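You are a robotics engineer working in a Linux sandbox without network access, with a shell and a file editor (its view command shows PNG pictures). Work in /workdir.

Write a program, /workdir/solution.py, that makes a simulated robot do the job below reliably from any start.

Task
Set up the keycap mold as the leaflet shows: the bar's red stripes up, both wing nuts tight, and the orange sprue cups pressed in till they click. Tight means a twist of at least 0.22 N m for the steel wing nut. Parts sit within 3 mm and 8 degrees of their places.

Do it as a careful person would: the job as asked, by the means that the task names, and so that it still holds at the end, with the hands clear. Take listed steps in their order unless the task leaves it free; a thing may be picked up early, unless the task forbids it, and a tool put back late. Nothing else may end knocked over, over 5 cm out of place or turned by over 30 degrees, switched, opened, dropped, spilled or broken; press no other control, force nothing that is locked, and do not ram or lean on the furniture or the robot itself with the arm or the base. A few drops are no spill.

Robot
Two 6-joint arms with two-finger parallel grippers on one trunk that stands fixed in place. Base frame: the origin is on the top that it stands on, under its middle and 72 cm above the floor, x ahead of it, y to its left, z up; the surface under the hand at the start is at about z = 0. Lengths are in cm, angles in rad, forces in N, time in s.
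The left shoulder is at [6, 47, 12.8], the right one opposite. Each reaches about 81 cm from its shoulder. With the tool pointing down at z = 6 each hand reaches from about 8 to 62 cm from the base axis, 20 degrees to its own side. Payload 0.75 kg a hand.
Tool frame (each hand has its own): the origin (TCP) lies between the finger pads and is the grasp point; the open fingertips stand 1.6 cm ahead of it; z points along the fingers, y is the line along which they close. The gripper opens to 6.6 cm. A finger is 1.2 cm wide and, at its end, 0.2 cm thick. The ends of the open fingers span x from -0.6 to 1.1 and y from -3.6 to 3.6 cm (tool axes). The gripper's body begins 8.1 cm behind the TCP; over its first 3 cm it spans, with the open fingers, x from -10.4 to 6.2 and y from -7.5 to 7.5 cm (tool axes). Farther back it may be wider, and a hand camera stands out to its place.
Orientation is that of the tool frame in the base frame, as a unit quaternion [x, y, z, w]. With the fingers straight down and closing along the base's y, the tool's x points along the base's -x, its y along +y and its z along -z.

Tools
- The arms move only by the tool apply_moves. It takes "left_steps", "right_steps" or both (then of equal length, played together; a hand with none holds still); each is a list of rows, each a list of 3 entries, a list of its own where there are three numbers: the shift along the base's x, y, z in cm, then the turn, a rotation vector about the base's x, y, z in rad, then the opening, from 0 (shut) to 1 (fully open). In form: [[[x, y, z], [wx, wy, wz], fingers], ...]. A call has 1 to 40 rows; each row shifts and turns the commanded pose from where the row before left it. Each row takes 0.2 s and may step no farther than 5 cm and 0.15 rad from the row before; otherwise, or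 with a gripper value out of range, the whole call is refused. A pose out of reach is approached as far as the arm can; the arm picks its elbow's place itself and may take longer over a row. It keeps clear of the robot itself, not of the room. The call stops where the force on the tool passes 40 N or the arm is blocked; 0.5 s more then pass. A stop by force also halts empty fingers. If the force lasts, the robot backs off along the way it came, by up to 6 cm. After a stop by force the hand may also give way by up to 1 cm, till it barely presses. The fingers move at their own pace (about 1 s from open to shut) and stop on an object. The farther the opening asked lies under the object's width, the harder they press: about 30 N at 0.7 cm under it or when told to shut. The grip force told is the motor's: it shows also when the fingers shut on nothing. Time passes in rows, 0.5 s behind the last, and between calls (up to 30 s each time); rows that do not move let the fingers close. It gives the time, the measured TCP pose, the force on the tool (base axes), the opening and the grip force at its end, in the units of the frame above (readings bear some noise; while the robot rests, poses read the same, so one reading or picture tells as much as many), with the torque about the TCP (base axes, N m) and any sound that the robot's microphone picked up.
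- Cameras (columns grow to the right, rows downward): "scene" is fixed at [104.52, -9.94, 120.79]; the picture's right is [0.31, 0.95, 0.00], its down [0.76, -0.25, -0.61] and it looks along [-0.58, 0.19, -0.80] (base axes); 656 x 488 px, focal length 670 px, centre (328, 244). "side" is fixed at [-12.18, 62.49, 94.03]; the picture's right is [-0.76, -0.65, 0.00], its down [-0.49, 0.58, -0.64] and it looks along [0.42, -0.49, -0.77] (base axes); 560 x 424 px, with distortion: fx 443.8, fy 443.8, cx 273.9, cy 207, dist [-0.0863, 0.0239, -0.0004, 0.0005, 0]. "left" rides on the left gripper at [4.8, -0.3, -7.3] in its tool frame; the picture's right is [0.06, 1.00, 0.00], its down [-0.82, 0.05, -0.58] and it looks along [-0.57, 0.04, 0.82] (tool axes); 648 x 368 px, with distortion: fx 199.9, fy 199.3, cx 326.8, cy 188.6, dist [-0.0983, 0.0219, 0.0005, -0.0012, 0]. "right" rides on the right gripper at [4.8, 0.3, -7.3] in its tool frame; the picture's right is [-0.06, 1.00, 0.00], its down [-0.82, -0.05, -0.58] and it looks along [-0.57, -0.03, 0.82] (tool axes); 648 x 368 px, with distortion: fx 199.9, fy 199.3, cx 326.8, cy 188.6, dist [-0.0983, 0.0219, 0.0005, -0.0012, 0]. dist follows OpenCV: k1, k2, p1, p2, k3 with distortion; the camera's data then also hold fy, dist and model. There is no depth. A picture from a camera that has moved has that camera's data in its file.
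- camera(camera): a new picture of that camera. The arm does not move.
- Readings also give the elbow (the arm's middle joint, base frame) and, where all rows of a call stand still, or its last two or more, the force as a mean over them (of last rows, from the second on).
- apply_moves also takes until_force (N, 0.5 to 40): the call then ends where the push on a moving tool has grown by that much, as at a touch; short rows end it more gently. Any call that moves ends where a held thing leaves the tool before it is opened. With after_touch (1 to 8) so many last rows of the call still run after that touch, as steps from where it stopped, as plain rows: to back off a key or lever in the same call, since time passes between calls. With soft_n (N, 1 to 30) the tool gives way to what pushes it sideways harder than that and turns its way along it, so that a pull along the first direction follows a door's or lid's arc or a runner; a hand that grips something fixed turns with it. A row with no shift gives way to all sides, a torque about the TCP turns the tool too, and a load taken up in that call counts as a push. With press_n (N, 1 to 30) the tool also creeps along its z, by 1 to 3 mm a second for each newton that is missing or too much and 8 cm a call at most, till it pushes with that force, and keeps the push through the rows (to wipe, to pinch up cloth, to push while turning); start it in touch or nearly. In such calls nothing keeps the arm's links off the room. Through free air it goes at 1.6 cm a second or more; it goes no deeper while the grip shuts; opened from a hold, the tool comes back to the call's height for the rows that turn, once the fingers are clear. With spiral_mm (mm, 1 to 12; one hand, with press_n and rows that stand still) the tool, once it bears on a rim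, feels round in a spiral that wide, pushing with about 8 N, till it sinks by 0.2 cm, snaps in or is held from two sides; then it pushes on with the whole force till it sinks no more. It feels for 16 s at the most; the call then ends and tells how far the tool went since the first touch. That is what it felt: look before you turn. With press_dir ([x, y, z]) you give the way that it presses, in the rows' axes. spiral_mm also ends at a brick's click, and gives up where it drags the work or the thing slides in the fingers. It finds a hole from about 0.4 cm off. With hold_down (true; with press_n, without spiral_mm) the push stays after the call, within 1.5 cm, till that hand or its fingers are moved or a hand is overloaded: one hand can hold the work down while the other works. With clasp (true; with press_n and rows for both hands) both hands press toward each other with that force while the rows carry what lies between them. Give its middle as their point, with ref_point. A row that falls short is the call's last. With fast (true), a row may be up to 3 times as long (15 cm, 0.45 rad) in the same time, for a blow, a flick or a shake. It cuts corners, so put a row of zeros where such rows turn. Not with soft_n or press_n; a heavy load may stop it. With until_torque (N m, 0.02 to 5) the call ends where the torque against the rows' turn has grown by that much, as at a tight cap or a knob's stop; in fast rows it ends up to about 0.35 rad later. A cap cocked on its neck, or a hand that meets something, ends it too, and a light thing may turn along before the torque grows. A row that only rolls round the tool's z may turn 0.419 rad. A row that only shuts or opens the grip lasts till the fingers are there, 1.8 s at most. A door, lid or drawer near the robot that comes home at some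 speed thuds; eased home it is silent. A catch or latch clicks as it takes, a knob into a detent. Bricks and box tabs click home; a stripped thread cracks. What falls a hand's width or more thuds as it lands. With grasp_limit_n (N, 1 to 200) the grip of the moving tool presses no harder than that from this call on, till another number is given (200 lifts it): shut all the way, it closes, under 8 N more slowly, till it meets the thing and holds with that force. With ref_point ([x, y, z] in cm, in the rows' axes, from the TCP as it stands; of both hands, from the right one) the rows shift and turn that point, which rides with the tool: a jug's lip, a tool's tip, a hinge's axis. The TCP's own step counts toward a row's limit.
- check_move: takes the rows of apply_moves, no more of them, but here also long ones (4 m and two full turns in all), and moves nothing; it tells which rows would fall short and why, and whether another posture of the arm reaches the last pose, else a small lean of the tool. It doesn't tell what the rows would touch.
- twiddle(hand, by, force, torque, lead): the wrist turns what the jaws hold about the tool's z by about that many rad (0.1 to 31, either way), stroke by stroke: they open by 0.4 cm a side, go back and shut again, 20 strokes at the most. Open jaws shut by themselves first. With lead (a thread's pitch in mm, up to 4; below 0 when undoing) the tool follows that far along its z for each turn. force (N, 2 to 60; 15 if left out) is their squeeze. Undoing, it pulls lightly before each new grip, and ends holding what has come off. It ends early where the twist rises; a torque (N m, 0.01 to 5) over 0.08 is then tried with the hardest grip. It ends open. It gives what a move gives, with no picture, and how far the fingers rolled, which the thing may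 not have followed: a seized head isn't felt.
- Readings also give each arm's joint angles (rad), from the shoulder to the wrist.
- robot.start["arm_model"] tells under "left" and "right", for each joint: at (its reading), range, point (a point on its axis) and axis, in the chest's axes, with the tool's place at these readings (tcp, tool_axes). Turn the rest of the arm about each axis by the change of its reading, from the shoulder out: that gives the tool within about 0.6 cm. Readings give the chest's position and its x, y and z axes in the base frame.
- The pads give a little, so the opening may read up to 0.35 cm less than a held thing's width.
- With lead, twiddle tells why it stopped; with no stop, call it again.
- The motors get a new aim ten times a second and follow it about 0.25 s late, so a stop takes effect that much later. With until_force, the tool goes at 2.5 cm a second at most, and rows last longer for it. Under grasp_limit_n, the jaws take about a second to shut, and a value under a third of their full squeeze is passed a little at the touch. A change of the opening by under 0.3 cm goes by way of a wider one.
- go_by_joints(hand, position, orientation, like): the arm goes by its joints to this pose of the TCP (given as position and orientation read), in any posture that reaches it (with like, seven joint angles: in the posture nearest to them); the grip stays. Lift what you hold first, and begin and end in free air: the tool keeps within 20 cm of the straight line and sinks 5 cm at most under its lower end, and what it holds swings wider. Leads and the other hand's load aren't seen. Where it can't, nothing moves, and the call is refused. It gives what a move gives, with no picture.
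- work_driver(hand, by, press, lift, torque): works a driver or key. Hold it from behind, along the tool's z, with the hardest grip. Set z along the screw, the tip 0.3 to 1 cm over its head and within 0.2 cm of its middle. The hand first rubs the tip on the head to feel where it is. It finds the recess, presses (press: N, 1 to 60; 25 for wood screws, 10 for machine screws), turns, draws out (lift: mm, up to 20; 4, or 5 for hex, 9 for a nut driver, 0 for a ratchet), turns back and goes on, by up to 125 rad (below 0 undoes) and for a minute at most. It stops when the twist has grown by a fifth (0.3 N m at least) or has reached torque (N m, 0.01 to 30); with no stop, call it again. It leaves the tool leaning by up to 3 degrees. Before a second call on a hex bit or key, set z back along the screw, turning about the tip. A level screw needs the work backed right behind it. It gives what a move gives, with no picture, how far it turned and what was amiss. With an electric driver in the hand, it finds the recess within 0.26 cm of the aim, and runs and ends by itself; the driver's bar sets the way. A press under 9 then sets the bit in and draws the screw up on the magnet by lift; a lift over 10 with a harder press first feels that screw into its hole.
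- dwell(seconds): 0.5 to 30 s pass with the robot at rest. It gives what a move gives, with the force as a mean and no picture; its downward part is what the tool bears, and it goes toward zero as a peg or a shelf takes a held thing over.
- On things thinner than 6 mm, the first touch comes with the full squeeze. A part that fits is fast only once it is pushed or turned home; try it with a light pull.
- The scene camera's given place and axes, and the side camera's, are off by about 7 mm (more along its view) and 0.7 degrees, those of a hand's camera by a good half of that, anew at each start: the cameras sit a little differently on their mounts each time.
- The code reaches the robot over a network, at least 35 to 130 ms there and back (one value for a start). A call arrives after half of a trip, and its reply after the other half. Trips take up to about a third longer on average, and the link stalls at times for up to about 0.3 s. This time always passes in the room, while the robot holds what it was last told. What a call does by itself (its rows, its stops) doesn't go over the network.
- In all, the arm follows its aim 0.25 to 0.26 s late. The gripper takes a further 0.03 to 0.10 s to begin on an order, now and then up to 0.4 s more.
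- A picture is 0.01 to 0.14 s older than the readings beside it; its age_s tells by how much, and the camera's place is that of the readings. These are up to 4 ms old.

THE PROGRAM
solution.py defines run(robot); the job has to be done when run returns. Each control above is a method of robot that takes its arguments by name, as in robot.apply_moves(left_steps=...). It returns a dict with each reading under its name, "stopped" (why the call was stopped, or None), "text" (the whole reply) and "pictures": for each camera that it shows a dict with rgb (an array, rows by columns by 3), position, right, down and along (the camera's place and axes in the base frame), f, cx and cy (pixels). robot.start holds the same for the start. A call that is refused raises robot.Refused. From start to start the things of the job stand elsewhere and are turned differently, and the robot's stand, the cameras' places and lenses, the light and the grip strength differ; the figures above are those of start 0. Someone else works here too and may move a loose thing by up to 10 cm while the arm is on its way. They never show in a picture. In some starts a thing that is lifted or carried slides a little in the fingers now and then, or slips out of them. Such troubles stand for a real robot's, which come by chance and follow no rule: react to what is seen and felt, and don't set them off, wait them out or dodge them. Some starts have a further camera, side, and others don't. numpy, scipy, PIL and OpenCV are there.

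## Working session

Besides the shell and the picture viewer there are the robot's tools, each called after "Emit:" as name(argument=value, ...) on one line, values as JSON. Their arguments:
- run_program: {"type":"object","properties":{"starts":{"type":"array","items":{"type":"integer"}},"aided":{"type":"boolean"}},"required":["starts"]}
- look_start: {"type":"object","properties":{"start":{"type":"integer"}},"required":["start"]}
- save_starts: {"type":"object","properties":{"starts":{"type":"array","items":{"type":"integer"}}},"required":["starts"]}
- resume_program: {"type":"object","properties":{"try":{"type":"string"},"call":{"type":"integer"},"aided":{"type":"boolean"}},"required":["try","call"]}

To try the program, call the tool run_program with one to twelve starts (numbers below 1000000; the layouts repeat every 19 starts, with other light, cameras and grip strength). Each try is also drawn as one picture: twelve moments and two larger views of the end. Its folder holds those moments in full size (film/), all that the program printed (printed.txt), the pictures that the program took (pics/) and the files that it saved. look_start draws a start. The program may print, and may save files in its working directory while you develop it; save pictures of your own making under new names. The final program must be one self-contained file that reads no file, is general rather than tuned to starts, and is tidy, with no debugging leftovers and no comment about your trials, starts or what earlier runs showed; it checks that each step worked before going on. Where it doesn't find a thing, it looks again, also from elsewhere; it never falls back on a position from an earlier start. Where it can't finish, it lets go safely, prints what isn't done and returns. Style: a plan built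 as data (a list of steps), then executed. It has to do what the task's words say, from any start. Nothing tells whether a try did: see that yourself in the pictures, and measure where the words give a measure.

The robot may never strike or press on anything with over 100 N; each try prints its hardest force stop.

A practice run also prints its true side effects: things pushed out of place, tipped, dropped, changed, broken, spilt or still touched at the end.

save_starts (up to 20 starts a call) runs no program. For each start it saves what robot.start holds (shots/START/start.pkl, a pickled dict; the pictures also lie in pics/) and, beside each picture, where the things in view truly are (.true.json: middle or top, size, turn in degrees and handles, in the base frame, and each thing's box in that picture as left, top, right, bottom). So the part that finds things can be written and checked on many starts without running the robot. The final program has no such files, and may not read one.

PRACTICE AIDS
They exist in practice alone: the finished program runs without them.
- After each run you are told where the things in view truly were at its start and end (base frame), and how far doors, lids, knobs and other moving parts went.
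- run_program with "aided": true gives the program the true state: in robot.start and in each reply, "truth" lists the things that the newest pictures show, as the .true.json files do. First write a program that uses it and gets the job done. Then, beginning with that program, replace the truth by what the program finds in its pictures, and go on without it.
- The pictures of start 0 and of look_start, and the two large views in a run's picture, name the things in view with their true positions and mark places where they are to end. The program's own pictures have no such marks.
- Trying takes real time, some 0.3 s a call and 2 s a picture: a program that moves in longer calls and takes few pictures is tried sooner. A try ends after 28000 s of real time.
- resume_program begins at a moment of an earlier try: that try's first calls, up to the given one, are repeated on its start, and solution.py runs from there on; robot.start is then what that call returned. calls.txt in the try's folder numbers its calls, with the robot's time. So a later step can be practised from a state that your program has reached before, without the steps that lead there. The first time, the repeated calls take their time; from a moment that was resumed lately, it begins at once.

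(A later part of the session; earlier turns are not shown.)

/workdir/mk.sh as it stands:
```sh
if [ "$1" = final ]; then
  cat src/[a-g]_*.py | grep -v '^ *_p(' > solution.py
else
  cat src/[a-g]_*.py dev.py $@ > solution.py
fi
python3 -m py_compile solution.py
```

```bash
cd /workdir; sed -n 420,870p solution.py
```

```text
        points = edges[:, :3]
        moves = [np.tile(e, (len(points), 1)) for e in np.eye(3)] + [np.cross(e, points) for e in np.eye(3)]
        pixels = self.picture.project(transform(self.pose, points + 1e-5 * np.array([0 * points] + moves)))
        return (pixels[1:] - pixels[0]) * 1e5

    def _search(self, names, edges):
        """Chamfer matching over poses drawn from the guess's spread, narrowed round by round."""
        picture, random = self.picture, np.random.default_rng(0)
        some = random.permutation(len(edges))[:150]
        names, edges = names[some], edges[some]
        root = np.linalg.cholesky(self.covariance)
        flow = root.T @ self._flow(edges).reshape(6, -1)
        spread, axes = np.linalg.eigh(flow @ flow.T / len(edges) + 1e-9 * np.eye(6))
        spread = np.sqrt(spread)
        if spread[-1] < 1:
            return
        normals = picture.pixels_and_normals(self.pose, edges)[1]
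        way = np.round(np.arctan2(normals[:, 1], normals[:, 0]) / (2 * np.pi) * picture.DIRECTIONS).astype(int)
        rounds = [r for r in ((14, 7), (10, 5), (7, 3), (5, 2), (4, 1.2), (3, 0.7), (3, 0)) if r[1] < 1.5 * spread[-1]]
        draws = 1.2 * random.normal(size=(3000 if spread[-1] > 5 else 800, 6))
        draws[0] = 0
        for cap, step in rounds:
            rotations, shifts = exp_twists(draws @ root.T)
            points = transform(self.guess, edges[:, :3] @ rotations.transpose(0, 2, 1) + shifts[:, None])
            at = np.clip(picture.project(points) + 0.5, 0, picture.size - 1).astype(int)
            cost = 0.003 * (draws ** 2).sum(1)
            for name in sorted(set(names)):
                k = names == name
                gaps = picture.distances(name)[way[k], at[:, k, 1], at[:, k, 0]].astype(float)
                cost += np.minimum(gaps, cap).sum(1) / cap / len(edges)
            best = draws[np.argsort(cost)[:30]]
            jitter = random.normal(size=(600, 6)) * np.minimum(0.5, 0.6 * step / spread)
            draws = np.vstack([best, np.repeat(best, 20, axis=0) + jitter @ axes.T])
        self.pose = self.guess @ exp_twist(root @ draws[0])

    def _refine(self, names, edges):
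        """Robust Gauss-Newton steps; each colour may also bloom by a fraction of a pixel."""
        self.count = len(edges)
        if self.count < 16:
            return
        blooms = (names[:, None] == np.unique(names)).astype(float)
        bloom = np.zeros(blooms.shape[1])
        prior = np.eye(6 + len(bloom)) / 0.25 ** 2
        prior[:6, :6] = inv(self.covariance)
        for reach in (4, 3, 2, 2, 2):
            pixels, normals = self.picture.pixels_and_normals(self.pose, edges)
            offsets, found = self.picture.nearest_edges(names, pixels, normals, reach)
            offsets -= blooms @ (bloom + 0.2)
            slope = np.c_[(self._flow(edges) * normals).sum(2).T, blooms]
            state, step = np.r_[log_twist(inv(self.guess) @ self.pose), bloom], np.zeros(len(prior))
            for _ in range(3):
                weight = found / (1 + ((offsets - slope @ step) / (0.25 * reach)) ** 2) / 0.6 ** 2
                total = (slope.T * weight) @ slope + prior
                step = np.linalg.solve(total, slope.T @ (weight * offsets) - prior @ state)
            self.pose, bloom = self.pose @ exp_twist(step[:6]), bloom + step[6:]
        self.information = inv(inv(total)[:6, :6]) - prior[:6, :6]
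        self.support = np.mean(found & (abs(offsets - slope @ step) < 0.9))
        self.surprise = np.sqrt(state[:6] @ prior[:6, :6] @ state[:6])


# ---------------------------------------------------------------- what the robot believes

class Body:
    """A rigid thing. Its pose is kept relative to its parent; six filter states are its error."""

    def __init__(self, world, name, shape=None):
        self.world, self.name, self.shape = world, name, shape
        self.states = world.add_states()
        self.parent = self.local = None

    @property
    def known(self):
        return self.local is not None

    @property
    def pose(self):
        return self.parent.pose @ self.local if self.parent else self.local

    def put(self, parent, local, spread):
        self.parent, self.local = parent, local
        self.world.fade(self.states, 0, spread)

    def loosen(self, spread):
        self.world.fade(self.states, 1, spread)

    def jacobian(self):
        """The body's twist in the room for a change of the filter's states."""
        result = self.parent.jacobian() if self.parent else np.zeros((6, len(self.world.covariance)))
        result[:, self.states] += adjoint(self.pose)
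        return result

    def correct(self, change):
        if self.known:
            self.local = self.local @ exp_twist(change[self.states])


class Chain:
    """An arm's kinematics. Its true joints are the read ones plus a fixed and a wandering error."""
    JOINTS = [0, 1, 3, 4, 5, 6]
    FIXED_ERROR = np.array([0.015, 0.018, 0.018, 0.04, 0.035, 0.06])
    WANDER = np.array([0.002, 0.003, 0.003, 0.004, 0.004, 0.004])

    def __init__(self, world, name, start):
        model = start["arm_model"][name]
        chest = frame(start["chest position"], np.array(start["chest axes"]).T)
        self.world, self.name, self.shape = world, name, Fingers()
        self.zero, self.limits = np.array(model["at"])[self.JOINTS], np.array(model["range"])[self.JOINTS]
        self.points = transform(chest, model["point"])[self.JOINTS]
        axes = np.array(model["axis"])[self.JOINTS] @ chest[:3, :3].T
        self.axes = axes / norm(axes, axis=1, keepdims=True)
        self.tool = chest @ frame(model["tcp"], np.array(model["tool_axes"]).T)
        self.read, self.fixed, self.wander = self.zero.copy(), np.zeros(6), np.zeros(6)
        self.fixed_states, self.wander_states = world.add_states(), world.add_states()
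        world.fade(self.fixed_states, 0, self.FIXED_ERROR)
        world.fade(self.wander_states, 0, self.WANDER)

    @property
    def error(self):
        return self.fixed + self.wander

    @property
    def joints(self):
        return self.read + self.error

    @property
    def pose(self):
        return self.forward(self.joints)[0]

    def forward(self, joints):
        """The tool's pose, and each joint's twist."""
        pose, points, axes = np.eye(4), [], []
        for point, axis, angle in zip(self.points, self.axes, joints - self.zero):
            points.append(transform(pose, point))
            axes.append(pose[:3, :3] @ axis)
            hinge = frame(turn=axis * angle)
            hinge[:3, 3] = point - hinge[:3, :3] @ point
            pose = pose @ hinge
        return pose @ self.tool, np.c_[np.cross(points, axes), axes].T

    def inverse(self, goal, joints, free=slice(None), tilt_weight=20.0):
        """The joints near the given ones that bring the tool closest to a pose."""
        joints, weight = np.array(joints, float), np.array([1, 1, 1, tilt_weight, tilt_weight, 20])
        for _ in range(40):
            pose, twists = self.forward(joints)
            tip = transform(pose, (0, 0, Fingers.TIP))
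            miss = np.r_[transform(goal, (0, 0, Fingers.TIP)) - tip, turn_of(goal @ inv(pose))]
            slope = (adjoint(frame(-tip)) @ twists)[:, free] * weight[:, None]
            step = np.linalg.solve(slope.T @ slope + 0.1 * np.eye(slope.shape[1]), slope.T @ (miss * weight))
            joints[free] += step / max(1, abs(step).max() / 0.4)
            if abs(step).max() < 1e-5:
                break
        return joints

    def take_reading(self, pose, roughly):
        read = self.inverse(pose, roughly)
        travel = norm(read - self.read)
        keep = np.exp(-0.4 * travel - min(0.04, 4 * travel))
        self.read, self.wander = read, keep * self.wander
        self.world.fade(self.wander_states, keep, self.WANDER * np.sqrt(1 - keep ** 2))

    def jacobian(self):
        result = np.zeros((6, len(self.world.covariance)))
        result[:, self.fixed_states] = result[:, self.wander_states] = self.forward(self.joints)[1]
        return result

    def correct(self, change):
        self.fixed, self.wander = self.fixed + change[self.fixed_states], self.wander + change[self.wander_states]


class World:
    """The Kalman filter over all bodies and arms."""
    MODEL_ERROR = np.array([0.012, 0.012, 0.025, 0.003, 0.002, 0.001])

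    def __init__(self):
        self.covariance = np.zeros((0, 0))
        self.members, self.things = [], []

    def add_states(self):
        self.covariance = np.pad(self.covariance, (0, 6))
        return slice(len(self.covariance) - 6, len(self.covariance))

    def add_thing(self, name, shape):
        thing = Body(self, name, shape)
        self.members.append(thing)
        self.things.append(thing)
        return thing

    def fade(self, states, keep, spread):
        self.covariance[states] *= keep
        self.covariance[:, states] *= keep
        self.covariance[states, states] += np.diag(np.square(spread))

    def hidden(self, eye, points, but=None):
        """Which points the known things hide from the eye."""
        result = np.zeros(len(points), bool)
        for thing in self.things:
            if thing.known and thing is not but:
                back = inv(thing.pose)
                own_eye, own_points = transform(back, eye), transform(back, points)
                for middle, half in thing.shape.solids:
                    result |= crossed(own_eye, own_points, middle, np.add(half, 0.12))
        return result

    def distance(self, points, but=None):
        """How near some points come to the known things."""
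        return min(norm(np.maximum(abs(transform(inv(thing.pose), points) - middle) - half, 0), axis=1).min()
                   for thing in self.things if thing.known and thing is not but for middle, half in thing.shape.solids)

    def _slope(self, body, camera):
        return adjoint(inv(body.pose)) @ (body.jacobian() - camera.jacobian())

    def fit(self, view, body):
        """Fits a body's edges in a view, without believing the result yet."""
        slope = self._slope(body, view.camera)
        covariance = slope @ self.covariance @ slope.T + np.diag(self.MODEL_ERROR ** 2)
        return Fit(view, inv(view.camera.pose) @ body.pose, covariance, lambda pose: view.edges(body, pose))

    def believe(self, view, body, fit):
        slope, weight = self._slope(body, view.camera), inv(fit.covariance)
        gain = self.covariance @ slope.T @ weight
        wanted = slope @ gain @ log_twist(inv(fit.guess) @ fit.pose)
        change = gain @ log_twist(inv(fit.guess) @ fit.pose)
        for _ in range(3):
            for member in self.members:
                member.correct(change)
            change = gain @ (wanted - log_twist(inv(view.camera.pose @ fit.guess) @ body.pose))
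        self.covariance -= gain @ (fit.covariance - inv(weight + fit.information)) @ gain.T
        self.covariance = (self.covariance + self.covariance.T) / 2

    def observe(self, view, body, support=None, shift=None):
        """True if the body is seen where it should be or shifted a little, False if not, None if out of sight."""
        fit, support = self.fit(view, body), support or body.shape.seen
        if shift and fit.count >= 16 and not fit.good(body.shape.found):
            covariance = self.covariance.copy()
            body.loosen(shift)
            shifted = self.fit(view, body)
            if shifted.count >= 30 and shifted.good(max(support + 0.1, fit.good(0) * fit.support + 0.12)):
                fit = shifted
            else:
                self.covariance = covariance
        if fit.good(support):
            self.believe(view, body, fit)
        return fit.good(support) if fit.count >= 16 else None


class View(Picture):
    """A picture together with the camera that took it."""

    def __init__(self, data, camera):
        super().__init__(data)
        self.camera = camera

    def finger_mask(self):
        mask = np.zeros(self.size[::-1], np.uint8)
        if self.camera.parent:
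            for side, border in ((1, self.size[0]), (-1, 0)):
                corners = self.camera.parent.shape.corners(3.2, 7) * (1, side, 1)
                line = self.project(transform(inv(self.camera.local), corners))
                rest = [(line[-1, 0], self.size[1]), (border, self.size[1]), (border, line[0, 1])]
                cv2.fillPoly(mask, [np.vstack([line, rest]).round().astype(np.int32)], 1)
        return cv2.dilate(mask, np.ones((5, 5), np.uint8)) > 0

    def shows(self, points):
        """Which points, given in the camera's frame, lie in the picture and beside the fingers."""
        pixels = self.project(points)
        at = np.clip(pixels + 0.5, 0, self.size - 1).astype(int)
        return self.inside(pixels) & (points[..., 2] > 2) & ~self.finger_mask()[at[..., 1], at[..., 0]]

    def edges(self, body, pose):
        """The colours and edges that a body shows when it has this pose in the camera's frame."""
        eye = inv(pose)[:3, 3]
        outline = list(body.shape.outline(eye))
        names = np.array([name for name, edges in outline for _ in edges])
        edges = np.vstack([edges for _, edges in outline])
        if body is self.camera.parent:
            return names, edges
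        points, place = edges[:, :3], self.camera.pose @ pose
        seen = self.shows(transform(pose, points))
        seen &= ~body.world.hidden(transform(place, eye), transform(place, points), but=body)
        for middle, half in body.shape.solids:
            within = (abs(points - middle) < np.add(half, 0.15)).all(1)
            seen &= within | ~crossed(eye, points, middle, half)
        return names[seen], edges[seen]


# ---------------------------------------------------------------- finding things

class TopView:
    """A view redrawn as a map of the level plane at some height."""
    SCALE, CORNER, CELLS = 5, np.array([4.0, -56.0]), (280, 560)
    HUES = {"pink": (345, 22, 0.14), "teal": (166, 20, 0.3), "yellow": (50, 14, 0.3),  # hue, leeway, least saturation
            "red": (2, 14, 0.25), "pale red": (357, 20, 0.12), "orange": (21, 13, 0.5), "pale orange": (29, 20, 0.25)}
    IN_GLARE = {"pink": (325, 30, 0.12), "teal": (178, 22, 0.22), "yellow": (70, 28, 0.18)}

    def __init__(self, view, height):
        self.places = np.stack(np.indices(self.CELLS), -1) / self.SCALE + self.CORNER
        points = transform(inv(view.camera.pose), np.dstack([self.places, np.full(self.CELLS, height)]))
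        above = view.camera.pose[2, 3] - height
        self.valid = view.shows(points) & (norm(points, axis=2) < 1.9 * above)
        rgb = cv2.remap(view.rgb, view.project(points).astype(np.float32), None, cv2.INTER_LINEAR)
        self.hue, self.saturation, _ = cv2.split(cv2.cvtColor(cv2.blur(rgb, (3, 3)), cv2.COLOR_RGB2HSV))
        self.light, self.white = rgb.mean(2), min(165, 0.88 * view.channel("light").max())
        filled = np.where(self.valid, self.light, 120).clip(1, 255).astype(np.uint8)
        self.contrast = self.light / cv2.medianBlur(filled, 15) - 1

    def tinted(self, hue, leeway, saturation):
        return self.valid & (abs(wrap(self.hue - hue, 360)) < leeway) & (self.saturation > saturation)

    def mask(self, colour):
        if colour == "white":
            return self.valid & (self.light > self.white) & (self.saturation < np.where(self.mask("pink"), 0.2, 0.32))
        if colour == "steel":
            return self.valid & (abs(self.contrast) > 0.22) & (self.saturation < 0.3)
        if colour == "board":
            grey = self.saturation < np.where(abs(self.hue - 230) < 45, 0.3, 0.16)  # it is rather bluish
            return self.valid & grey & (abs(self.contrast) < 0.2) & (abs(self.light - 112) < 55)
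        mask = self.tinted(*self.HUES[colour]) & (self.light > 40)
        if colour in self.IN_GLARE:
            mask |= self.tinted(*self.IN_GLARE[colour]) & (self.light > 0.8 * self.white)
        return mask

    def bare(self, place, radius):
        """The share of a disc in which only the board shows."""
        near = norm(self.places - place, axis=2) < radius
        return self.mask("board")[near].sum() / max(near.sum(), 1)

    def blobs(self, colour, least, most, bridge=0.6):
        """Middle and heading of the patches of a colour whose area lies between least and most."""
        kernel = cv2.getStructuringElement(cv2.MORPH_ELLIPSE, (int(bridge * self.SCALE) | 1,) * 2)
        mask = cv2.morphologyEx(self.mask(colour).astype(np.uint8), cv2.MORPH_CLOSE, kernel)
        count, labels, stats, _ = cv2.connectedComponentsWithStats(mask)
        for label in range(1, count):
            if least < stats[label, cv2.CC_STAT_AREA] / self.SCALE ** 2 < most:
                places = np.argwhere(labels == label) / self.SCALE + self.CORNER
                long_way = np.linalg.eigh(np.cov(places.T))[1][:, 1]
                yield places.mean(0), np.arctan2(long_way[1], long_way[0])


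def level(place, z, yaw):
    return frame((place[0], place[1], z), (0, 0, yaw))


def base_guesses(view):
    """Bases that would explain two differently coloured tags. Glare may bleach any of them white."""
    top = TopView(view, BOARD_TOP + PLATE)
    tags = [(colour, place) for colour in LENGTHS for shade, most in ((colour, 8), ("white", 4.5))
            for place, _ in top.blobs(shade, 0.8, most, bridge=0)]
    for shape in map(Base, itertools.permutations(LENGTHS)):
        for (first, a), (second, b) in itertools.permutations(tags, 2):
            span = shape.stations[second] - shape.stations[first]
            if abs(norm(b - a) - span) < 0.2 * span:
                pose = level(a, BOARD_TOP, np.arctan2(b[1] - a[1], b[0] - a[0]))
                yield shape, pose @ frame((-shape.stations[first], -Base.TAGS, 0))


def part_guesses(view, part):
    """Poses of a loose part that would explain a patch of its colour where nothing else is known."""
    shape = part.shape
    if isinstance(shape, Bar):
        top = TopView(view, BOARD_TOP + 1.5)
        for colour, roll in itertools.product(("red", "pale red"), (0, 0.55, -0.55)):
            for place, yaw in top.blobs(colour, 15, 90, bridge=3):
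                pose = level(place, BOARD_TOP + 1.5, yaw) @ frame(turn=(roll, 0, 0)) @ frame((0, 0, -Bar.height))
                yield pose, (2, 0.4, 0.5, 0.1 if roll else 0.02, 0.035, 0.04)
        return
    top, area = TopView(view, BOARD_TOP + 0.7 * shape.height), shape.length * shape.width
    for place, yaw in top.blobs(shape.colour, shape.patch * area, 2.6 * area):
        pose = level(place, BOARD_TOP, yaw)
        if not part.world.hidden(view.camera.pose[:3, 3], transform(pose, [(0, 0, 0.7 * shape.height)]), part)[0]:
            if clearance(part.world, [place], but=part)[0] > 0.8 and top.bare(place, 2.5 + shape.length) > 0.15:
                for turn in np.arange(0, shape.period - 0.1, np.pi / 4):
                    yield pose @ frame(turn=(0, 0, turn)), (0.6, 0.6, 0.02, 0.004, 0.004, 0.25)


def clearance(world, places, but=None, above=-np.inf):
    """How far places on the board are from the known things that reach above some height."""
    result = np.full(len(places), 99.0)
    for thing in world.things:
        if thing.known and thing is not but:
            pose = thing.pose
            for middle, half in thing.shape.solids:
                centre = transform(pose, middle)
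                if centre[2] + abs(pose[2, :3]) @ half > above:
                    own = (np.array(places)[:, :2] - centre[:2]) @ pose[:2, :3]
                    result = np.minimum(result, norm(np.maximum(abs(own) - half, 0), axis=1))
    return result


def find_base(view, base):
    """Looks for the base anywhere in a view; what is seated in it moves along."""
    old_shape, old_pose, fits, spread = base.shape, base.local, [], (1.0, 1.0, 0.01, 0.001, 0.001, 0.08)
    for shape, pose in base_guesses(view):
        if old_shape is None or shape.stations == old_shape.stations:
            base.shape = shape
            base.put(None, pose, spread)
            fit = base.world.fit(view, base)
            if fit.good(0.84) and fit.count > (100 if old_shape else 240):
                fits.append((fit, shape, pose))
    base.shape, base.local = old_shape, old_pose
    if fits:
        fit, base.shape, base.local = max(fits, key=lambda entry: entry[0].support - 0.01 * entry[0].surprise)
        base.world.believe(view, base, fit)
    return bool(fits)


def convincing(view, shape, fit):
    """Whether nearly all of a part shows; a nut must also show its dark hole."""
    whole = sum(len(edges) for _, edges in shape.outline(inv(fit.pose)[:3, 3]))
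    if isinstance(shape, Nut):
        hole, *hub = view.light_at(transform(fit.pose, [(x, 0, Nut.entry) for x in (0, -0.55, 0.55)]))
        if hole > 0.55 * min(hub):
            return False
    return fit.good(shape.found) and fit.count > 0.75 * whole


def find_part(view, part, shapes):
    """Looks for a loose part anywhere in a view, as the first of some shapes or else as the best of the others."""
    fits = []
    for shape in shapes:
        part.shape = shape
        for pose, spread in part_guesses(view, part):
            part.put(None, pose, spread)
            fit = part.world.fit(view, part)
            if convincing(view, shape, fit):
                fits.append((fit, shape, pose, spread))
        if fits and shape is shapes[0]:
            break
    part.local = None
    if fits:
        fit, part.shape, pose, spread = max(fits, key=lambda entry: entry[0].support)
        part.put(None, pose, spread)
        part.world.believe(view, part, fit)


def find_wings(view, nut):
    """Looks for a nut on its stud at any turn."""
    local, fits = nut.local, []
    for turn in (0, np.pi / 4, -np.pi / 4, np.pi / 2):
        nut.put(nut.parent, local @ frame(turn=(0, 0, turn)), (0.03, 0.03, 0.1, 0.004, 0.004, 0.25))
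        fit = nut.world.fit(view, nut)
        if fit.good():
            fits.append((fit, nut.local))
    nut.local = local
    if fits:
        fit, nut.local = max(fits, key=lambda entry: entry[0].support)
        nut.world.believe(view, nut, fit)
    return bool(fits)


# ---------------------------------------------------------------- moving an arm
```

```bash
cd /workdir; sed -n 870,1230p solution.py
```

```text
DOWN = frame(turn=(0, np.pi, 0))
FULL_GAP = 6.6


def reported_pose(reply, name):
    return frame(reply[name + "_position"], Rotation.from_quat(reply[name + "_orientation"]).as_rotvec())


def tip_of(tool):
    return transform(tool, (0, 0, Fingers.TIP))


class Arm(Chain):
    """Drives an arm. Its joints sag, and stay put till their aims lead them by a dead band; the aims allow for both."""
    FINE = [1, 3, 4, 5]  # shoulder and wrist: small moves leave waist and elbow held by their friction
    LEAST_STEP = np.array([0.0015, 0.003, 0.002, 0.001, 0.001, 0.003])

    def __init__(self, robot, world, name):
        super().__init__(world, name, robot.start)
        self.robot, self.heard = robot, []
        self.wrist_way = np.sign(self.axes[5] @ self.tool[:3, 2])
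        self.note(robot.start)
        mount = inv(self.pose) @ Picture(robot.start["pictures"][name]).given_pose
        self.camera = Body(world, name + " camera")
        self.camera.put(self, mount, (0.3, 0.3, 0.45, 0.005, 0.005, 0.005))
        world.members += [self, self.camera]
        self.forget_aim()
        self.gap, self.side = FULL_GAP, np.sign(self.points[1, 1])

    def slack(self, joints):
        """Each joint's sag and dead band in a posture."""
        pose, twists = self.forward(joints)
        lever = (adjoint(frame(-transform(pose, (0, 0, -12)))) @ twists)[2]
        return (1e-3 * np.array([0, 0.61 * lever[1] - 0.3 * lever[2], 0.3 * lever[2], 0, 0, 0]),
                1e-3 * np.array([4.5, 1.3 + 0.24 * abs(lever[1]), 5.7, 2.5, 2.3, 5.5]))

    def posture(self, goal):
        """Elbow-up joints for a pose and how much room they leave, which is below zero out of reach."""
        way, start = goal[:2, 3] - self.points[1, :2], self.tool[:2, 3] - self.points[1, :2]
        seed = self.zero.copy()
        seed[0] += wrap(np.arctan2(way[1], way[0]) - np.arctan2(start[1], start[0])) * self.axes[0, 2]
        pose, twists = self.forward(seed)
        seed[5] += wrap(yaw_of(goal) - yaw_of(pose)) * twists[5, 5]
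        joints = wrap(self.inverse(goal, seed))
        if norm(self.forward(joints)[0] - goal) > 0.02:
            return joints, -1.0
        to_limits = min(*(joints - self.limits[:, 0]), *(self.limits[:, 1] - joints))
        return joints, min(to_limits - 0.1, joints[2] - 0.7, joints[4] - 0.3)

    def path(self, goals, stride):
        """Joints along straight lines through some poses, slowing toward the end."""
        result, joints = [], self.joints
        for goal in goals:
            begin, end = self.forward(joints)[0], self.posture(goal)[0]
            length = max(norm(goal[:3, 3] - begin[:3, 3]), 20 * abs(end - joints).max(),
                         28 * norm(turn_of(goal @ inv(begin))), 1e-6)
            left = [0.0]
            while left[-1] < length:
                left.append(left[-1] + (min(stride, 0.25 + left[-1]) if goal is goals[-1] else stride))
            for share in 1 - np.array(left[-2::-1]) / left[-1]:
                between = joints + share * (end - joints)
                pose = self.forward(between)[0]
                pose[:3, 3] = begin[:3, 3] + share * (goal[:3, 3] - begin[:3, 3])
                result.append(self.inverse(pose, between))
            joints = end
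        return result

    def move(self, *goals, stride=3.5, gap=None, touching=False):
        self.follow(self.path(goals, stride), gap, touching)

    def nudge(self, goal, gap=None, touching=False, stride=0.3):
        """A short, slow and exact move of the fingertips."""
        begin = self.joints
        end = self.inverse(goal, begin, self.FINE, tilt_weight=0.0)
        count = max(2, int(np.ceil(abs((end - begin) * (50, 50, 30, 20, 20, 5)).max() / stride)))
        self.follow(np.linspace(begin, end, count + 1)[1:], gap, touching)

    def stir(self, goal, radius):
        """Presses toward a goal while the fingertips spiral out and in again."""
        shares = np.linspace(0, 1, 32)
        offsets = radius * np.sin(np.pi * shares) * np.exp(8j * np.pi * shares)
        self.follow([self.inverse(frame((offset.real, offset.imag, 0)) @ goal, self.joints, self.FINE, tilt_weight=0.0)
                     for offset in offsets], touching=True)

    def set_gap(self, gap):
        """Eases off any push, then opens or shuts the fingers; gives the gap that they reach."""
        rows = self.rows_to(self.read + self.slack(self.read)[0])
        self.gap = float(np.clip(gap, 0, FULL_GAP))
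        self.send(rows + [[[0, 0, 0], [0, 0, 0], self.gap / FULL_GAP]])
        return self.shape.gap

    def roll(self, by, **options):
        """Turns the last joint alone, about the tool's z."""
        count = int(abs(by) / 0.41) + 1
        turn = self.forward(self.aim)[1][3:, 5] * self.wrist_way * by / count
        self.aim[5] += self.wrist_way * by
        self.send([[[0, 0, 0], turn.tolist(), self.gap / FULL_GAP]] * count, **options)

    def wring(self, by, **options):
        """Rolls a little, and gives way to what pushes the hand sideways."""
        aside = self.force * (1, 1, 0)
        shift = aside / max(norm(aside), 1) * np.clip(0.035 * (norm(aside) - 2), 0, 0.15)
        goal = frame(shift) @ self.forward(self.aim)[0] @ frame(turn=(0, 0, by))
        self.send(self.rows_to(self.inverse(goal, self.aim)), **options)

    @property
    def wrist(self):
        return self.wrist_way * self.read[5]

    @property
    def force(self):
        return np.array(self.reply[self.name + "_contact_force"])

    @property
    def twist(self):
        return self.reply[self.name + "_moment"][2]

    def follow(self, path, gap=None, touching=False, **options):
        """Goes through true joint angles; unless touching, learns from the result where the robot's aims are."""
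        self.gap = self.gap if gap is None else float(np.clip(gap, 0, FULL_GAP))
        rows, resting, way = [], self.read, np.zeros(6)
        for joints in np.array(path) - self.error:
            moving = abs(joints - resting) > np.where((joints - resting) * way > 0, 0, self.LEAST_STEP)
            way = np.where(moving, np.sign(joints - resting), way)
            resting = np.where(moving, joints, resting)
            sag, band = self.slack(resting)
            rows += self.rows_to(resting + sag + way * band)
        for first in range(0, len(rows), 40):
            self.send(rows[first:first + 40], **options)
        if not touching:
            miss = self.read - resting
            self.aim += miss * np.where(self.sure & (abs(miss) < 0.012), 0.3, 0.8)
            self.sure |= way != 0

    def rows_to(self, aim):
        begin, end = self.forward(self.aim)[0], self.forward(aim)[0]
        shift, turn = end[:3, 3] - begin[:3, 3], turn_of(end @ inv(begin))
        count = int(max(norm(shift) / 4.9, norm(turn) / 0.148)) + 1
        self.aim = aim
        return [[(shift / count).tolist(), (turn / count).tolist(), self.gap / FULL_GAP]] * count

    def send(self, rows, **options):
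        try:
            self.note(self.robot.apply_moves(**{self.name + "_steps": rows}, **options))
        except self.robot.Refused as refusal:
            self.forget_aim()
            raise Trouble(f"the {self.name} arm refused a move: {refusal}") from refusal
        if self.reply["stopped"]:
            self.forget_aim()
            if not options:
                raise Trouble(self.reply["stopped"])

    def forget_aim(self):
        self.aim, self.sure = self.read + self.slack(self.read)[0], np.zeros(6, bool)

    def note(self, reply):
        self.reply, self.shape.gap = reply, reply[self.name + "_grip_width"]
        self.heard += re.findall(r"\w+", str(reply.get("heard") or ""))
        self.take_reading(reported_pose(reply, self.name), np.array(reply[self.name + "_joint angles"])[self.JOINTS])

    def look(self):
        return View(self.robot.camera(camera=self.name)["pictures"][self.name], self.camera)


# ---------------------------------------------------------------- the job

LOOKOUTS = [(25, 12, 21), (34, 26, 17), (21, 27, 17), (36, 8, 18), (20, 5, 18), (40, 36, 20), (26, 40, 20),
            (42, 19, 18)]
IN_FINGERS = (0.25, 0.02, 0.35, 0.01, 0.08, 0.01)
ON_STUD = (0.02, 0.02, 0.03, 0.003, 0.003, 0.15)
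AT_REST = (0.25, 0.25, 0.02, 0.004, 0.004, 0.08)
LET_GO = (0.1, 0.1, 0.15, 0.03, 0.03, 0.03)
OPEN_BY = 1.4
HEADROOM = 2.0  # between what is carried and what it passes over
FAR_EDGE = 47.0
SWING = 1.42  # how far the hand can tip a cup between taking it and setting it down
WING_GAP = 2.0  # the fingers clear a nut's hub but not its wings
WING_LEAD, WING_TOUCH = 1.2, 0.85  # how far the wings are ahead of the fingers as these close in, and as they push
WRIST_END = 1.9
THREAD = 2 * np.pi * (STUD_TOP - Nut.entry - BAR_TOP) / PITCH  # about so far a nut turns till it meets the bar
TIGHT = 0.22  # N m
ATTEMPTS = 5


class Job:
    def __init__(self, robot):
        self.world, self.mishap, self.vain_searches = World(), False, 0
        self.arms = [Arm(robot, self.world, name) for name in ("left", "right")]
        add = self.world.add_thing
        self.base, self.bar = add("clamp base", None), add("clamp bar", Bar())
        self.blocks = [add(f"{colour} block", Block(colour)) for colour in LENGTHS]
        self.cores = [add(f"core for the {colour} block", Core(colour)) for colour in LENGTHS]
        self.cups = [add(f"sprue cup {i + 1}", Cup()) for i in range(3)]
        self.nuts = [add(f"wing nut {i + 1}", Nut()) for i in range(2)]

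    # ---- looking

    def look(self, arm):
        """Takes a picture with a hand's camera and notes which of the known things nearby it shows."""
        view = arm.look()
        view.seen = {}
        for thing in self.world.things:
            near = 45 if thing in (self.base, self.bar) else 26
            if thing.known and norm(thing.pose[:3, 3] - arm.camera.pose[:3, 3]) < near:
                shift = IN_FINGERS if thing.parent is arm else None if thing.parent else AT_REST
                view.seen[thing] = self.world.observe(view, thing, shift=shift)
                if view.seen[thing] is False and thing in self.nuts and thing.parent is self.base:
                    view.seen[thing] = find_wings(view, thing)
        return view

    def lookouts(self, arm):
        """Where a hand looks from; after each search in vain, somewhere else."""
        shift = 4 * np.sin(self.vain_searches * np.array([2, 1, 0]))
        return [frame((x, y * arm.side, z)) @ DOWN for x, y, z in LOOKOUTS + shift]

    def calibrate(self, arm):
        """Finds the camera's place from the fingers, and the arm's errors from the base."""
        fingers = False
        for lookout in self.lookouts(arm):
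            self.travel(arm, lookout, FULL_GAP)
            view = arm.look()
            fingers = self.world.observe(view, arm, 0.75) or fingers
            still_there = self.base.known and self.world.observe(view, self.base, 0.7, AT_REST)
            if (still_there or find_base(view, self.base)) and fingers:
                return
        self.vain_searches += 1
        raise Trouble(f"the {arm.name} hand's camera does not find the clamp base")

    def survey(self):
        """Looks from one place after another till every part is found. After a mishap, cups may have toppled."""
        for index, arm in itertools.product(range(len(LOOKOUTS)), self.arms):
            if all(part.known for part in self.world.things):
                return
            self.travel(arm, self.lookouts(arm)[index], FULL_GAP)
            view = self.look(arm)
            for part in self.world.things:
                if not part.known:
                    find_part(view, part, CUP_SHAPES if part in self.cups and self.mishap else [part.shape])
        missing = [part.name for part in self.world.things if not part.known]
        if missing:
            self.vain_searches += 1
            raise Trouble("not found: " + ", ".join(missing))

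    # ---- moving about

    def load_of(self, arm):
        return next((thing for thing in self.world.things if thing.known and thing.parent is arm), None)

    def nearest_arm(self, part):
        return min(self.arms, key=lambda arm: norm(arm.points[1] - part.pose[:3, 3]))

    def glide(self, arm, goal, gap=None):
        """Goes to a pose over whatever lies between."""
        begin, load = arm.pose, self.load_of(arm)
        track = np.linspace(tip_of(begin), tip_of(goal), 40)
        hang = max(0, tip_of(begin)[2] - load.pose[2, 3]) if load else 0
        leaning = max(tilt_of(begin @ DOWN), tilt_of(goal @ DOWN)) > 0.4
        radius = 18 if leaning else 13.5 if load is self.bar else 4.5
        tops = next(z for z in np.arange(3.25, 99, 0.25) if clearance(self.world, track, load, z).min() > radius)
        height = tops + HEADROOM + hang
        over = [raised(pose, height - tip_of(pose)[2]) for pose in (begin, goal) if tip_of(pose)[2] < height - 0.3]
        arm.move(*over, goal, gap=gap)

    def park(self, arm):
        self.glide(arm, frame((24, 35 * arm.side, 16)) @ DOWN)

    def travel(self, arm, goal, gap=None):
        """Goes to a pose after the other arm has made way."""
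        other = self.arms[arm is self.arms[0]]
        track = np.linspace(arm.pose[:2, 3], goal[:2, 3], 20)
        if norm(track - other.pose[:2, 3], axis=1).min() < 23 or other.side * other.pose[1, 3] < 11:
            self.park(other)
        self.glide(arm, goal, gap)

    def home_in(self, arm, goal_now, tolerance, leeway=0.015, must_see=(), tries=5):
        """Looks and corrects till the fingertips are at a goal that is worked out anew from each picture."""
        for attempt in range(tries + 1):
            view = self.look(arm)
            for thing in must_see:
                if not view.seen.get(thing):
                    raise Trouble(f"the {thing.name} is not where it was")
            goal = goal_now()
            miss, turn = tip_of(goal) - tip_of(arm.pose), turn_of(goal @ inv(arm.pose))
            if attempt and miss[2] < -0.7:
                raise Trouble(f"something is in the {arm.name} hand's way")
            aligned = abs(turn[2]) < leeway and norm(turn[:2]) < 0.03
            if attempt == tries or (aligned and norm(miss * (1, 1, 0.25)) < tolerance):
                return
            if norm(miss[:2]) > 0.35 or norm(turn[:2]) > 0.025:
                arm.move(goal, stride=0.5)
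            else:
                arm.nudge(goal)

    # ---- picking and placing

    def grips(self, part):
        """Tool poses, in a part's frame, that hold it from above; the later ones lean more."""
        shape = part.shape
        for lean in (0,) if isinstance(shape, (Nut, Bar)) else (0, 0.14, -0.14, 0.28, -0.28):
            yield (frame((0, 0, shape.height - shape.grip_depth), (0, lean, 0)) @ DOWN
                   @ frame((0 if isinstance(shape, Nut) else -Fingers.MIDDLE, 0, -Fingers.TIP)))

    def holds(self, arm, part, grip, pose, step, lift):
        """The turns of a part about its z at which an arm can hold it in a pose, with cost and the hand's roll."""
        for turn in turns(step):
            tool = pose @ turn @ grip
            joints, room = arm.posture(raised(tool, lift))
            free = self.world.distance(transform(tool, Fingers.hull(part.shape.width + OPEN_BY)), part)
            if room > 0 and free > 0:
                overhang = transform(tool, [(-10.4, y, -10) for y in (-7.5, 7.5)])[:, 0].max() - FAR_EDGE
                cost = 4 * max(0, 0.35 - room) + 4 * max(0, 0.7 - free) + 0.2 * max(0, overhang) + 0.15 * abs(joints[5])
                yield cost, turn, joints[5] * arm.wrist_way

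    def choose(self, part, origin, target, step):
        """The best arm, grip and turns of the part at both ends for bringing it from one pose to another."""
        options = []
        for arm, grip in itertools.product(self.arms, self.grips(part)):
            ends = list(self.holds(arm, part, grip, target, step, part.shape.entry + 2))
            starts = self.holds(arm, part, grip, origin, part.shape.period, 5) if ends else []
            for first, last in itertools.product(starts, ends):
                cost = first[0] + last[0] + 4 * tilt_of(grip @ DOWN) + 0.15 * abs(first[2] - last[2])
                if not isinstance(part.shape, (Nut, Cup)):
                    cost += 0.5 * abs(yaw_of(target @ last[1] @ inv(origin @ first[1])))
                options.append((cost, arm, grip, first[1], last[1]))
        return min(options, key=lambda option: option[0], default=None)

    def reach_for(self, arm, part, grip):
        """Brings the open fingers around a part."""
        shape, tool = part.shape, part.pose @ grip
        above = tool @ frame((shape.grip_depth + 1.7) * tool[2, :3] * (1, 0, 1))  # upward in the fingers' plane
        self.travel(arm, above, shape.width + OPEN_BY)
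        if not part.parent:
            part.loosen((0.1, 0.1, 0, 0, 0, 0.03))
        if not self.look(arm).seen.get(part) or abs(yaw_of(part.pose @ grip @ inv(arm.pose))) > 0.4:
            if not part.parent:
                part.local = None
            raise Trouble(f"the {part.name} is not where it was")
        arm.move(part.pose @ grip, stride=1.0)
        self.home_in(arm, lambda: part.pose @ grip, 0.13, must_see=[part])

    def grasps(self, arm, part):
        return abs(arm.shape.gap - part.shape.width + 0.12) < 0.3

    def shut_on(self, arm, part):
        arm.set_gap(part.shape.width - 1.2)
        if not self.grasps(arm, part):
            part.local = None
            raise Trouble(f"the {part.name} is not in the fingers")

    def pick(self, arm, part, grip):
        self.reach_for(arm, part, grip)
        self.shut_on(arm, part)
        held = inv(arm.pose) @ part.pose
        held[1, 3] = 0
        part.origin = part.pose
        part.put(arm, held, (0.06, 0.05, 0.06, 0.02, 0.03, 0.02))
        arm.heard.clear()

    def offset(self, part, seat):
        """A part's twist away from its seat on the base."""
```

```bash
cd /workdir; sed -n 1230,1544p solution.py
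```

```text
        """A part's twist away from its seat on the base."""
        return log_twist(inv(self.base.pose @ seat) @ part.pose)

    def rise(self, part, seat):
        """How far a part, or the bar's higher end, is above its seat."""
        offset = self.offset(part, seat)
        return offset[2] + abs(offset[4]) * STUD_SPAN * (part is self.bar)

    def over(self, part, seat, height):
        """The tool's pose that has the held part at a height above its seat."""
        return raised(self.base.pose @ seat, height) @ inv(part.local)

    def clicked(self, arm):
        return bool({"snap", "click"} & set(arm.heard))

    def work_down(self, arm, part, seat, aim, level):
        """Lowers a part onto its seat and stirs it there till it has sunk below a level."""
        lower = arm.move if self.offset(part, seat)[2] - aim > 1.5 else arm.nudge
        lower(self.over(part, seat, aim), stride=0.3, touching=True)
        for radius in (0.25, 0.35, None):
            part.loosen((0.05, 0.01, 0.05, 0.005, 0.03, 0.005))
            seen = self.look(arm).seen.get(part)
            if (seen and self.rise(part, seat) < level) or (part in self.cups and self.clicked(arm)):
                return True
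            if radius:
                arm.stir(self.over(part, seat, self.offset(part, seat)[2] - 0.4), radius)
        return False

    def insert(self, arm, part, seat):
        """Carries a held part to its seat and works it in."""
        entry = part.shape.entry
        self.travel(arm, self.over(part, seat, entry + 1.4))
        part.loosen((0.05, 0.02, 0.05, 0.01, 0.03, 0.01))
        signs = [seen for thing, seen in self.look(arm).seen.items() if self.base in (thing, thing.parent)]
        if False in signs and True not in signs:
            raise Trouble("the mold is not where it was")
        for attempt in range(3):
            arm.move(self.over(part, seat, entry + 0.4), stride=0.5)
            self.home_in(arm, lambda: self.over(part, seat, entry + 0.4), 0.08, must_see=[part])
            if all(self.work_down(arm, part, seat, *stage) for stage in part.shape.stages):
                return
        raise Trouble(f"the {part.name} does not go in")

    def press_home(self, arm, cup, seat):
        for depth in np.arange(0.2, 3, 0.3):
            if self.clicked(arm) or arm.force[2] > 25:
                break
            arm.nudge(self.over(cup, seat, -depth), touching=True)
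        if not self.clicked(arm):
            raise Trouble(f"the {cup.name} does not click")

    def let_go(self, arm, width):
        arm.set_gap(width + OPEN_BY)
        arm.move(raised(arm.pose, 3), stride=1.0)

    def release(self, arm, part, seat):
        """Lets go of a part and checks that it stays in its seat."""
        part.put(self.base, seat, LET_GO)
        self.let_go(arm, part.shape.width)
        seen, offset = self.look(arm).seen.get(part), self.offset(part, seat)
        if not seen:
            part.local = None
        if not seen or norm(offset[:2]) > 0.3 or offset[2] > 0.25 or norm(offset[3:5]) > 0.1:
            raise Trouble(f"the {part.name} does not sit right")

    def set_down(self, arm, part, pose):
        self.travel(arm, raised(pose, 1.2) @ inv(part.local))
        self.look(arm)
        arm.move(raised(pose, -0.1) @ inv(part.local), stride=0.4, touching=True)
        part.put(None, frame(np.append(part.pose[:2, 3] - pose[:2, 3], 0)) @ pose, AT_REST)
        self.let_go(arm, part.shape.width)
        self.look(arm)

    def relays(self, part, spots):
        """Ways of bringing a part to a spot from which an arm can bring it to its seat."""
        for spot in spots:
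            there = self.choose(part, part.pose, spot, np.pi / 2)
            on = there and self.choose(part, spot @ there[4], self.base.pose @ part.seat, part.shape.symmetry)
            if on:
                yield (there[0] + on[0], *there[1:4], spot @ there[4])

    def room(self, arm, cup, *tools):
        """How much room joints, fingers and palm have in some poses at a cup; below zero they have none."""
        rooms = [0.5]
        for tool in tools:
            rooms.append(0.2 * self.world.distance(transform(tool, Fingers.PALM), cup) - 0.25)
            rooms.append(self.world.distance(transform(tool, Fingers.hull(Cup.width + OPEN_BY)), cup))
            if min(rooms) > 0:
                rooms += [arm.posture(raised(tool, lift))[1] for lift in (0, 8)]
        return min(rooms)

    def tippings(self, cup, spots):
        """Ways of tipping a toppled cup back onto a spot, or else of laying it there so that the hand can lean."""
        tipped, straight = cup.shape.tipped, next(self.grips(cup))
        back = min(cup.shape.tilt, SWING)
        leaning = tipped(0.42 * back) @ straight  # the palm leaves less room on this side than on the other
        sites = [spot @ turn for spot in spots for turn in turns(np.pi / 4)]
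        for grip, angle in [(leaning, back)] + [(turn @ straight, 0) for turn in turns(np.pi)]:
            swing = raised(tipped(-angle), 0.2 * (0 < angle < cup.shape.tilt))
            for arm in self.arms:
                starts = [(self.room(arm, cup, cup.pose @ turn @ grip), turn) for turn in turns(cup.shape.period)]
                here, turn = max(starts, key=lambda start: start[0])
                for site in sites if here > 0 else ():
                    there = self.room(arm, cup, site @ swing @ grip, site @ leaning)
                    if there > 0:
                        yield -angle - here - there, arm, grip, turn, site @ swing

    def pass_on(self, part, ways, places):
        """Sets a part down on a bare one of some places in the base's frame, in the cheapest of some ways."""
        arm = self.nearest_arm(part)
        spots = [self.base.pose @ frame((x, y, 0)) for x, y in places]
        for lookout in sorted(self.lookouts(arm), key=lambda pose: norm((pose - np.mean(spots, 0))[:2, 3]))[:3]:
            self.travel(arm, lookout, FULL_GAP)
            top = TopView(self.look(arm), BOARD_TOP)
            options = list(ways(part, [spot for spot in spots if top.bare(spot[:2, 3], 2.5) > 0.97
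                                       and clearance(self.world, [spot[:2, 3]], part)[0] > 3]))
            if options:
                _, arm, grip, turn, spot = min(options, key=lambda option: option[0])
                part.put(None, part.pose @ turn, AT_REST)
                self.pick(arm, part, grip)
                return self.set_down(arm, part, spot)
        raise Trouble(f"no arm can bring the {part.name} to its place")

    def tip_back(self, cup):
        """Looks closely at a cup that seems toppled, and tips it back as far as the hand can."""
        arm, side = self.nearest_arm(cup), np.sign((inv(self.base.pose) @ cup.pose)[0, 3])
        self.travel(arm, frame(cup.pose[:3, 3] + (0, 0, 12)) @ DOWN, FULL_GAP)
        find_part(self.look(arm), cup, CUP_SHAPES)
        if cup.known and isinstance(cup.shape, ToppledCup):
            self.pass_on(cup, self.tippings, itertools.product(side * np.array((20, 25, 30)), (-8, -3, 2, 7)))
            cup.local = None

    def pinches(self, bar):
        """Grips of a bar that leans on something. The lower finger keeps close to the bar."""
        uphill = np.sign(bar.pose[2, 1])
        for roll, depth in ((0.1, 0.25), (0.26, 0.3)):
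            tips = frame((0, 0, Bar.height / 2), (-uphill * roll, 0, 0)) @ frame((0, 0.45 * uphill, -depth))
            yield from (tips @ turn @ DOWN @ frame((0, 0, -Fingers.TIP)) for turn in turns(np.pi))

    def roll_back(self, bar):
        """Takes a bar that has fallen onto a long edge, and lets it settle flat where it was first found."""
        for grip, arm, turn in itertools.product(self.pinches(bar), self.arms, turns(np.pi)):
            here, there = bar.pose @ grip, bar.home @ turn @ next(self.grips(bar))
            fingers = transform(here, Fingers.hull(Bar.width + 0.8 * OPEN_BY))
            free = min(self.world.distance(fingers, bar), fingers[:, 2].min() - BOARD_TOP)
            rooms = [arm.posture(raised(tool, 5))[1] for tool in (here, there)]
            if min(free, *rooms) > 0 and abs(yaw_of(there @ inv(here))) < np.pi / 2:
                self.pick(arm, bar, grip)
                self.set_down(arm, bar, raised(there, 0.3) @ inv(grip))
                bar.local = None
                return
        raise Trouble(f"the fingers cannot get around the {bar.name}")

    def mount(self, part):
        """Brings a part into its seat; if need be, it is first stood up or set down within reach."""
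        seat = part.seat
        for _ in range(6):
            self.survey()
            if isinstance(part.shape, ToppledCup):
                self.tip_back(part)
            elif part is self.bar and tilt_of(part.pose) > 0.25:
                self.roll_back(part)
            elif choice := self.choose(part, part.pose, self.base.pose @ seat, part.shape.symmetry):
                break
            else:
                self.pass_on(part, self.relays, itertools.product((0, -4, 4), (8.5, -8.5)))
        else:
            raise Trouble(f"no arm can bring the {part.name} to its place")
        _, arm, grip, a, b = choice
        seat = seat @ b
        part.put(None, part.pose @ a, AT_REST)
        self.pick(arm, part, grip)
        self.insert(arm, part, seat)
        if part in self.cups:
            self.press_home(arm, part, seat)
        self.release(arm, part, seat)
        if part in self.nuts:
            part.put(self.base, level(seat[:2, 3], seat[2, 3], yaw_of(part.local)), ON_STUD)
            part.first_yaw, part.turned, part.idle_twists = yaw_of(part.local), 0.0, []

    # ---- turning the nuts

    def take_hold(self, nut):
        """Puts the open fingers around a nut on its stud, behind its wings, with the wrist wound back."""
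        grip = frame(turn=(0, 0, WING_LEAD)) @ next(self.grips(nut))
        options = [(cost - 0.15 * abs(roll) + abs(roll + 1.6), arm, turn) for arm in self.arms
                   for cost, turn, roll in self.holds(arm, nut, grip, nut.pose, np.pi, 3)]
        if not options:
            raise Trouble(f"no arm can turn the {nut.name}")
        _, arm, turn = min(options, key=lambda option: option[0])
        nut.put(self.base, nut.local @ turn, ON_STUD)
        self.reach_for(arm, nut, grip)
        arm.set_gap(WING_GAP)
        return arm, grip

    def turn(self, arm, nut, motion, by, **options):
        """Rolls the hand clockwise; the sides of the fingers push the nut's wings ahead of them."""
        play = wrap(yaw_of(inv(nut.pose) @ arm.pose) - np.pi / 2, np.pi) + np.pi / 2 - WING_TOUCH
        touch = arm.wrist + max(0, play)
        motion(by, **options)
        by = max(0, arm.wrist - touch)
        nut.put(self.base, nut.local @ frame((0, 0, -PITCH * by / (2 * np.pi)), (0, 0, -by)), ON_STUD)
        nut.turned += by + wrap(nut.first_yaw - yaw_of(nut.local) - nut.turned - by, np.pi)

    def wind_back(self, arm, nut, grip):
        arm.set_gap(Nut.width + OPEN_BY)
        by = np.pi * (arm.wrist > WRIST_END - 1)
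        nut.put(self.base, nut.local @ frame(turn=(0, 0, by)), ON_STUD)
        arm.roll(WING_TOUCH - WING_LEAD - by)
        self.home_in(arm, lambda: nut.pose @ grip, 0.15, 0.12, must_see=[nut])
        arm.set_gap(WING_GAP)

    def spin(self, arm, nut):
        """A quick stroke; true once the nut has nearly reached the bar."""
        stroke = min(THREAD - 2.5 - nut.turned, WRIST_END - arm.wrist)
        self.turn(arm, nut, arm.roll, max(stroke, 0.2), until_torque=TIGHT)
        nut.idle_twists.append(arm.twist)
        return THREAD - nut.turned < (2 * np.pi if arm.reply["stopped"] else np.pi)

    def wring(self, arm, nut):
        """A stroke in small steps; true once the twist, less the wrist's friction, stays at twice the one asked."""
        twists = [0.0]
        for _ in range(100):
            step = 0.06 if twists[-1] < TIGHT else 0.04 if twists[-1] < 2 * TIGHT else 0.005
            self.turn(arm, nut, arm.wring, step, until_torque=6 * TIGHT)
            twists.append(arm.twist - np.median(nut.idle_twists))
            if min(twists[-3:]) > 2 * TIGHT:
                return True
            if arm.reply["stopped"] or arm.wrist > WRIST_END or norm(tip_of(arm.pose)[:2] - nut.pose[:2, 3]) > 0.5:
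                break
        return False

    def screw(self, nut, stroke):
        """Turns a nut stroke by stroke till one tells that it is done, and checks that the nut has come down."""
        arm, grip = self.take_hold(nut)
        for _ in range(16):
            if stroke(arm, nut):
                break
            self.wind_back(arm, nut, grip)
        else:
            raise Trouble(f"the {nut.name} does not get home")
        self.let_go(arm, Nut.width)
        nut.loosen((0, 0, 0.15, 0, 0, 0))
        if not self.look(arm).seen.get(nut) or nut.local[2, 3] > BAR_TOP + 0.3:
            raise Trouble(f"the {nut.name} has not come down")

    # ---- the plan

    def get_bearings(self):
        """The hands take turns at being the first to look for the base."""
        for arm in self.arms[::(-1) ** self.vain_searches]:
            self.calibrate(arm)
        self.survey()

    def mounts(self, parts, xs, z):
        """Steps that bring parts to their seats along the base, the longest way first."""
        for part, x in zip(parts, xs):
            part.home, part.seat = part.pose, frame((x, 0, z))
        parts = sorted(parts, key=lambda part: -norm((self.base.pose @ part.seat - part.pose)[:3, 3]))
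        return [(f"put in the {part.name}", self.mount, part) for part in parts]

    def plan(self):
        """The leaflet's steps. Both nuts are down before either is tightened, so that the bar stays level."""
        stations = [self.base.shape.stations[colour] for colour in LENGTHS]
        first, second = self.nuts
        return [*self.mounts(self.blocks, stations, PLATE),
                *self.mounts(self.cores, stations, BLOCK_TOP - Core.entry),
                *self.mounts([self.bar], [0], CORE_TOP),
                *self.mounts(self.nuts, (-STUD_SPAN, STUD_SPAN), STUD_TOP - Nut.entry),
                *[(f"run down the {nut.name}", self.screw, nut, self.spin) for nut in (first, second)],
                *[(f"tighten the {nut.name}", self.screw, nut, self.wring) for nut in (second, first, second)],
                *self.mounts(self.cups, STATIONS, BAR_TOP - Cup.entry)]

    def free_hands(self):
        """A part that is still held goes back to where it was picked up; one that has got away must be sought."""
        for arm in self.arms:
            part = self.load_of(arm)
            if part and self.grasps(arm, part):
                self.set_down(arm, part, part.origin)
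            elif arm.gap < Cup.width + OPEN_BY or part:
                if part:
                    part.local = None
                self.let_go(arm, Nut.width)

    def stand_back(self):
        self.free_hands()
        for arm in self.arms:
            self.park(arm)

    def execute(self, step):
        """Does a step. After a mishap it frees the hands, looks for the base again and starts the step over."""
        words, action, *arguments = step
        for attempt in range(ATTEMPTS):
            try:
                if attempt:
                    self.free_hands()
                    self.calibrate(min(self.arms, key=lambda arm: arm.side * arm.pose[1, 3]))
                action(*arguments)
                return True
            except (Trouble, np.linalg.LinAlgError) as trouble:
                print(f"Trying to {words}: {trouble}")
                self.mishap = True
        return False

    def work_through(self, steps):
        """Executes steps in their order till one fails; gives those that are not done."""
        return list(itertools.dropwhile(self.execute, steps))


def run(robot):
    job = Job(robot)
    undone = job.work_through([("find the parts and set up the mold", job.get_bearings)])
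    undone = undone or job.work_through(job.plan())
    undone += job.work_through([("bring the hands clear", job.stand_back)])
    print("Not done: " + "; ".join(step[0] for step in undone) if undone else "The mold is set up.")
```

```bash
cd /workdir; for i in $(seq 1 55); do [ -f /tmp/bash_jobs.1000/7c2173b10258/rc ] && break; sleep 10; done; cat /tmp/bash_jobs.1000/7c2173b10258/rc; tail -2 /tmp/bash_jobs.1000/7c2173b10258/stdout; cat /tmp/bash_jobs.1000/7c2173b10258/stderr; pgrep -u $(id -u) -af rb4.py
```

```text
0
046_start81 0 1.15 24 right [0.68 0.69 0.78 0.87] wrong [0.25 0.37 0.43 0.58] least lead 0.26
over 24 {'wing nut 2 @66 lrlrlr': 1, 'sprue cup 2 @67 lrlrlr': 1, 'sprue cup 3 @67 lrlrlr': 1, 'wing nut 2 @67 lrlrlr': 1, 'wing nut 2 @68 lrlrlr': 1, 'wing nut 2 @69 lrlrlr': 1, 'wing nut 2 @70 lrlrlr': 1, 'wing nut 2 @71 lrlrlr': 1, 'wing nut 2 @72 lrlrlr': 1, 'wing nut 2 @76 lrlrlr': 1, 'wing nut 2 @77 lrlrlr': 1, 'sprue cup 3 @78 lrlrlr': 1, 'wing nut 2 @79 lrlrlr': 1, 'sprue cup 3 @80 lrlrlr': 1, 'wing nut 2 @80 lrlrlr': 1, 'sprue cup 3 @82 lrlrlr': 1, 'core for the pink block @84 lrlrlr': 1, 'core for the yellow block @84 lrlrlr': 1, 'sprue cup 2 @84 lrlrlr': 1, 'sprue cup 3 @84 lrlrlr': 1, 'wing nut 2 @84 lrlrlr': 1, 'wing nut 2 @85 lrlrlr': 1, 'wing nut 2 @86 lrlrlr': 1, 'sprue cup 2 @88 lrlrlr': 1, 'sprue cup 3 @88 lrlrlr': 1}
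```

```bash
cd /workdir; sh mk.sh final; awk 'length>120' solution.py; grep -nE '_p\(|open\(|imwrite|pickle|truth|import os' solution.py; cat src/[a-g]_*.py > old/s052.py; cp solution.py old/final052.py; md5sum solution.py; OMP_NUM_THREADS=1 timeout 560 python3 rb4.py 2 asis
```

```text
81048451176b53d6521d78727867174e  solution.py
asis 12 {}
```

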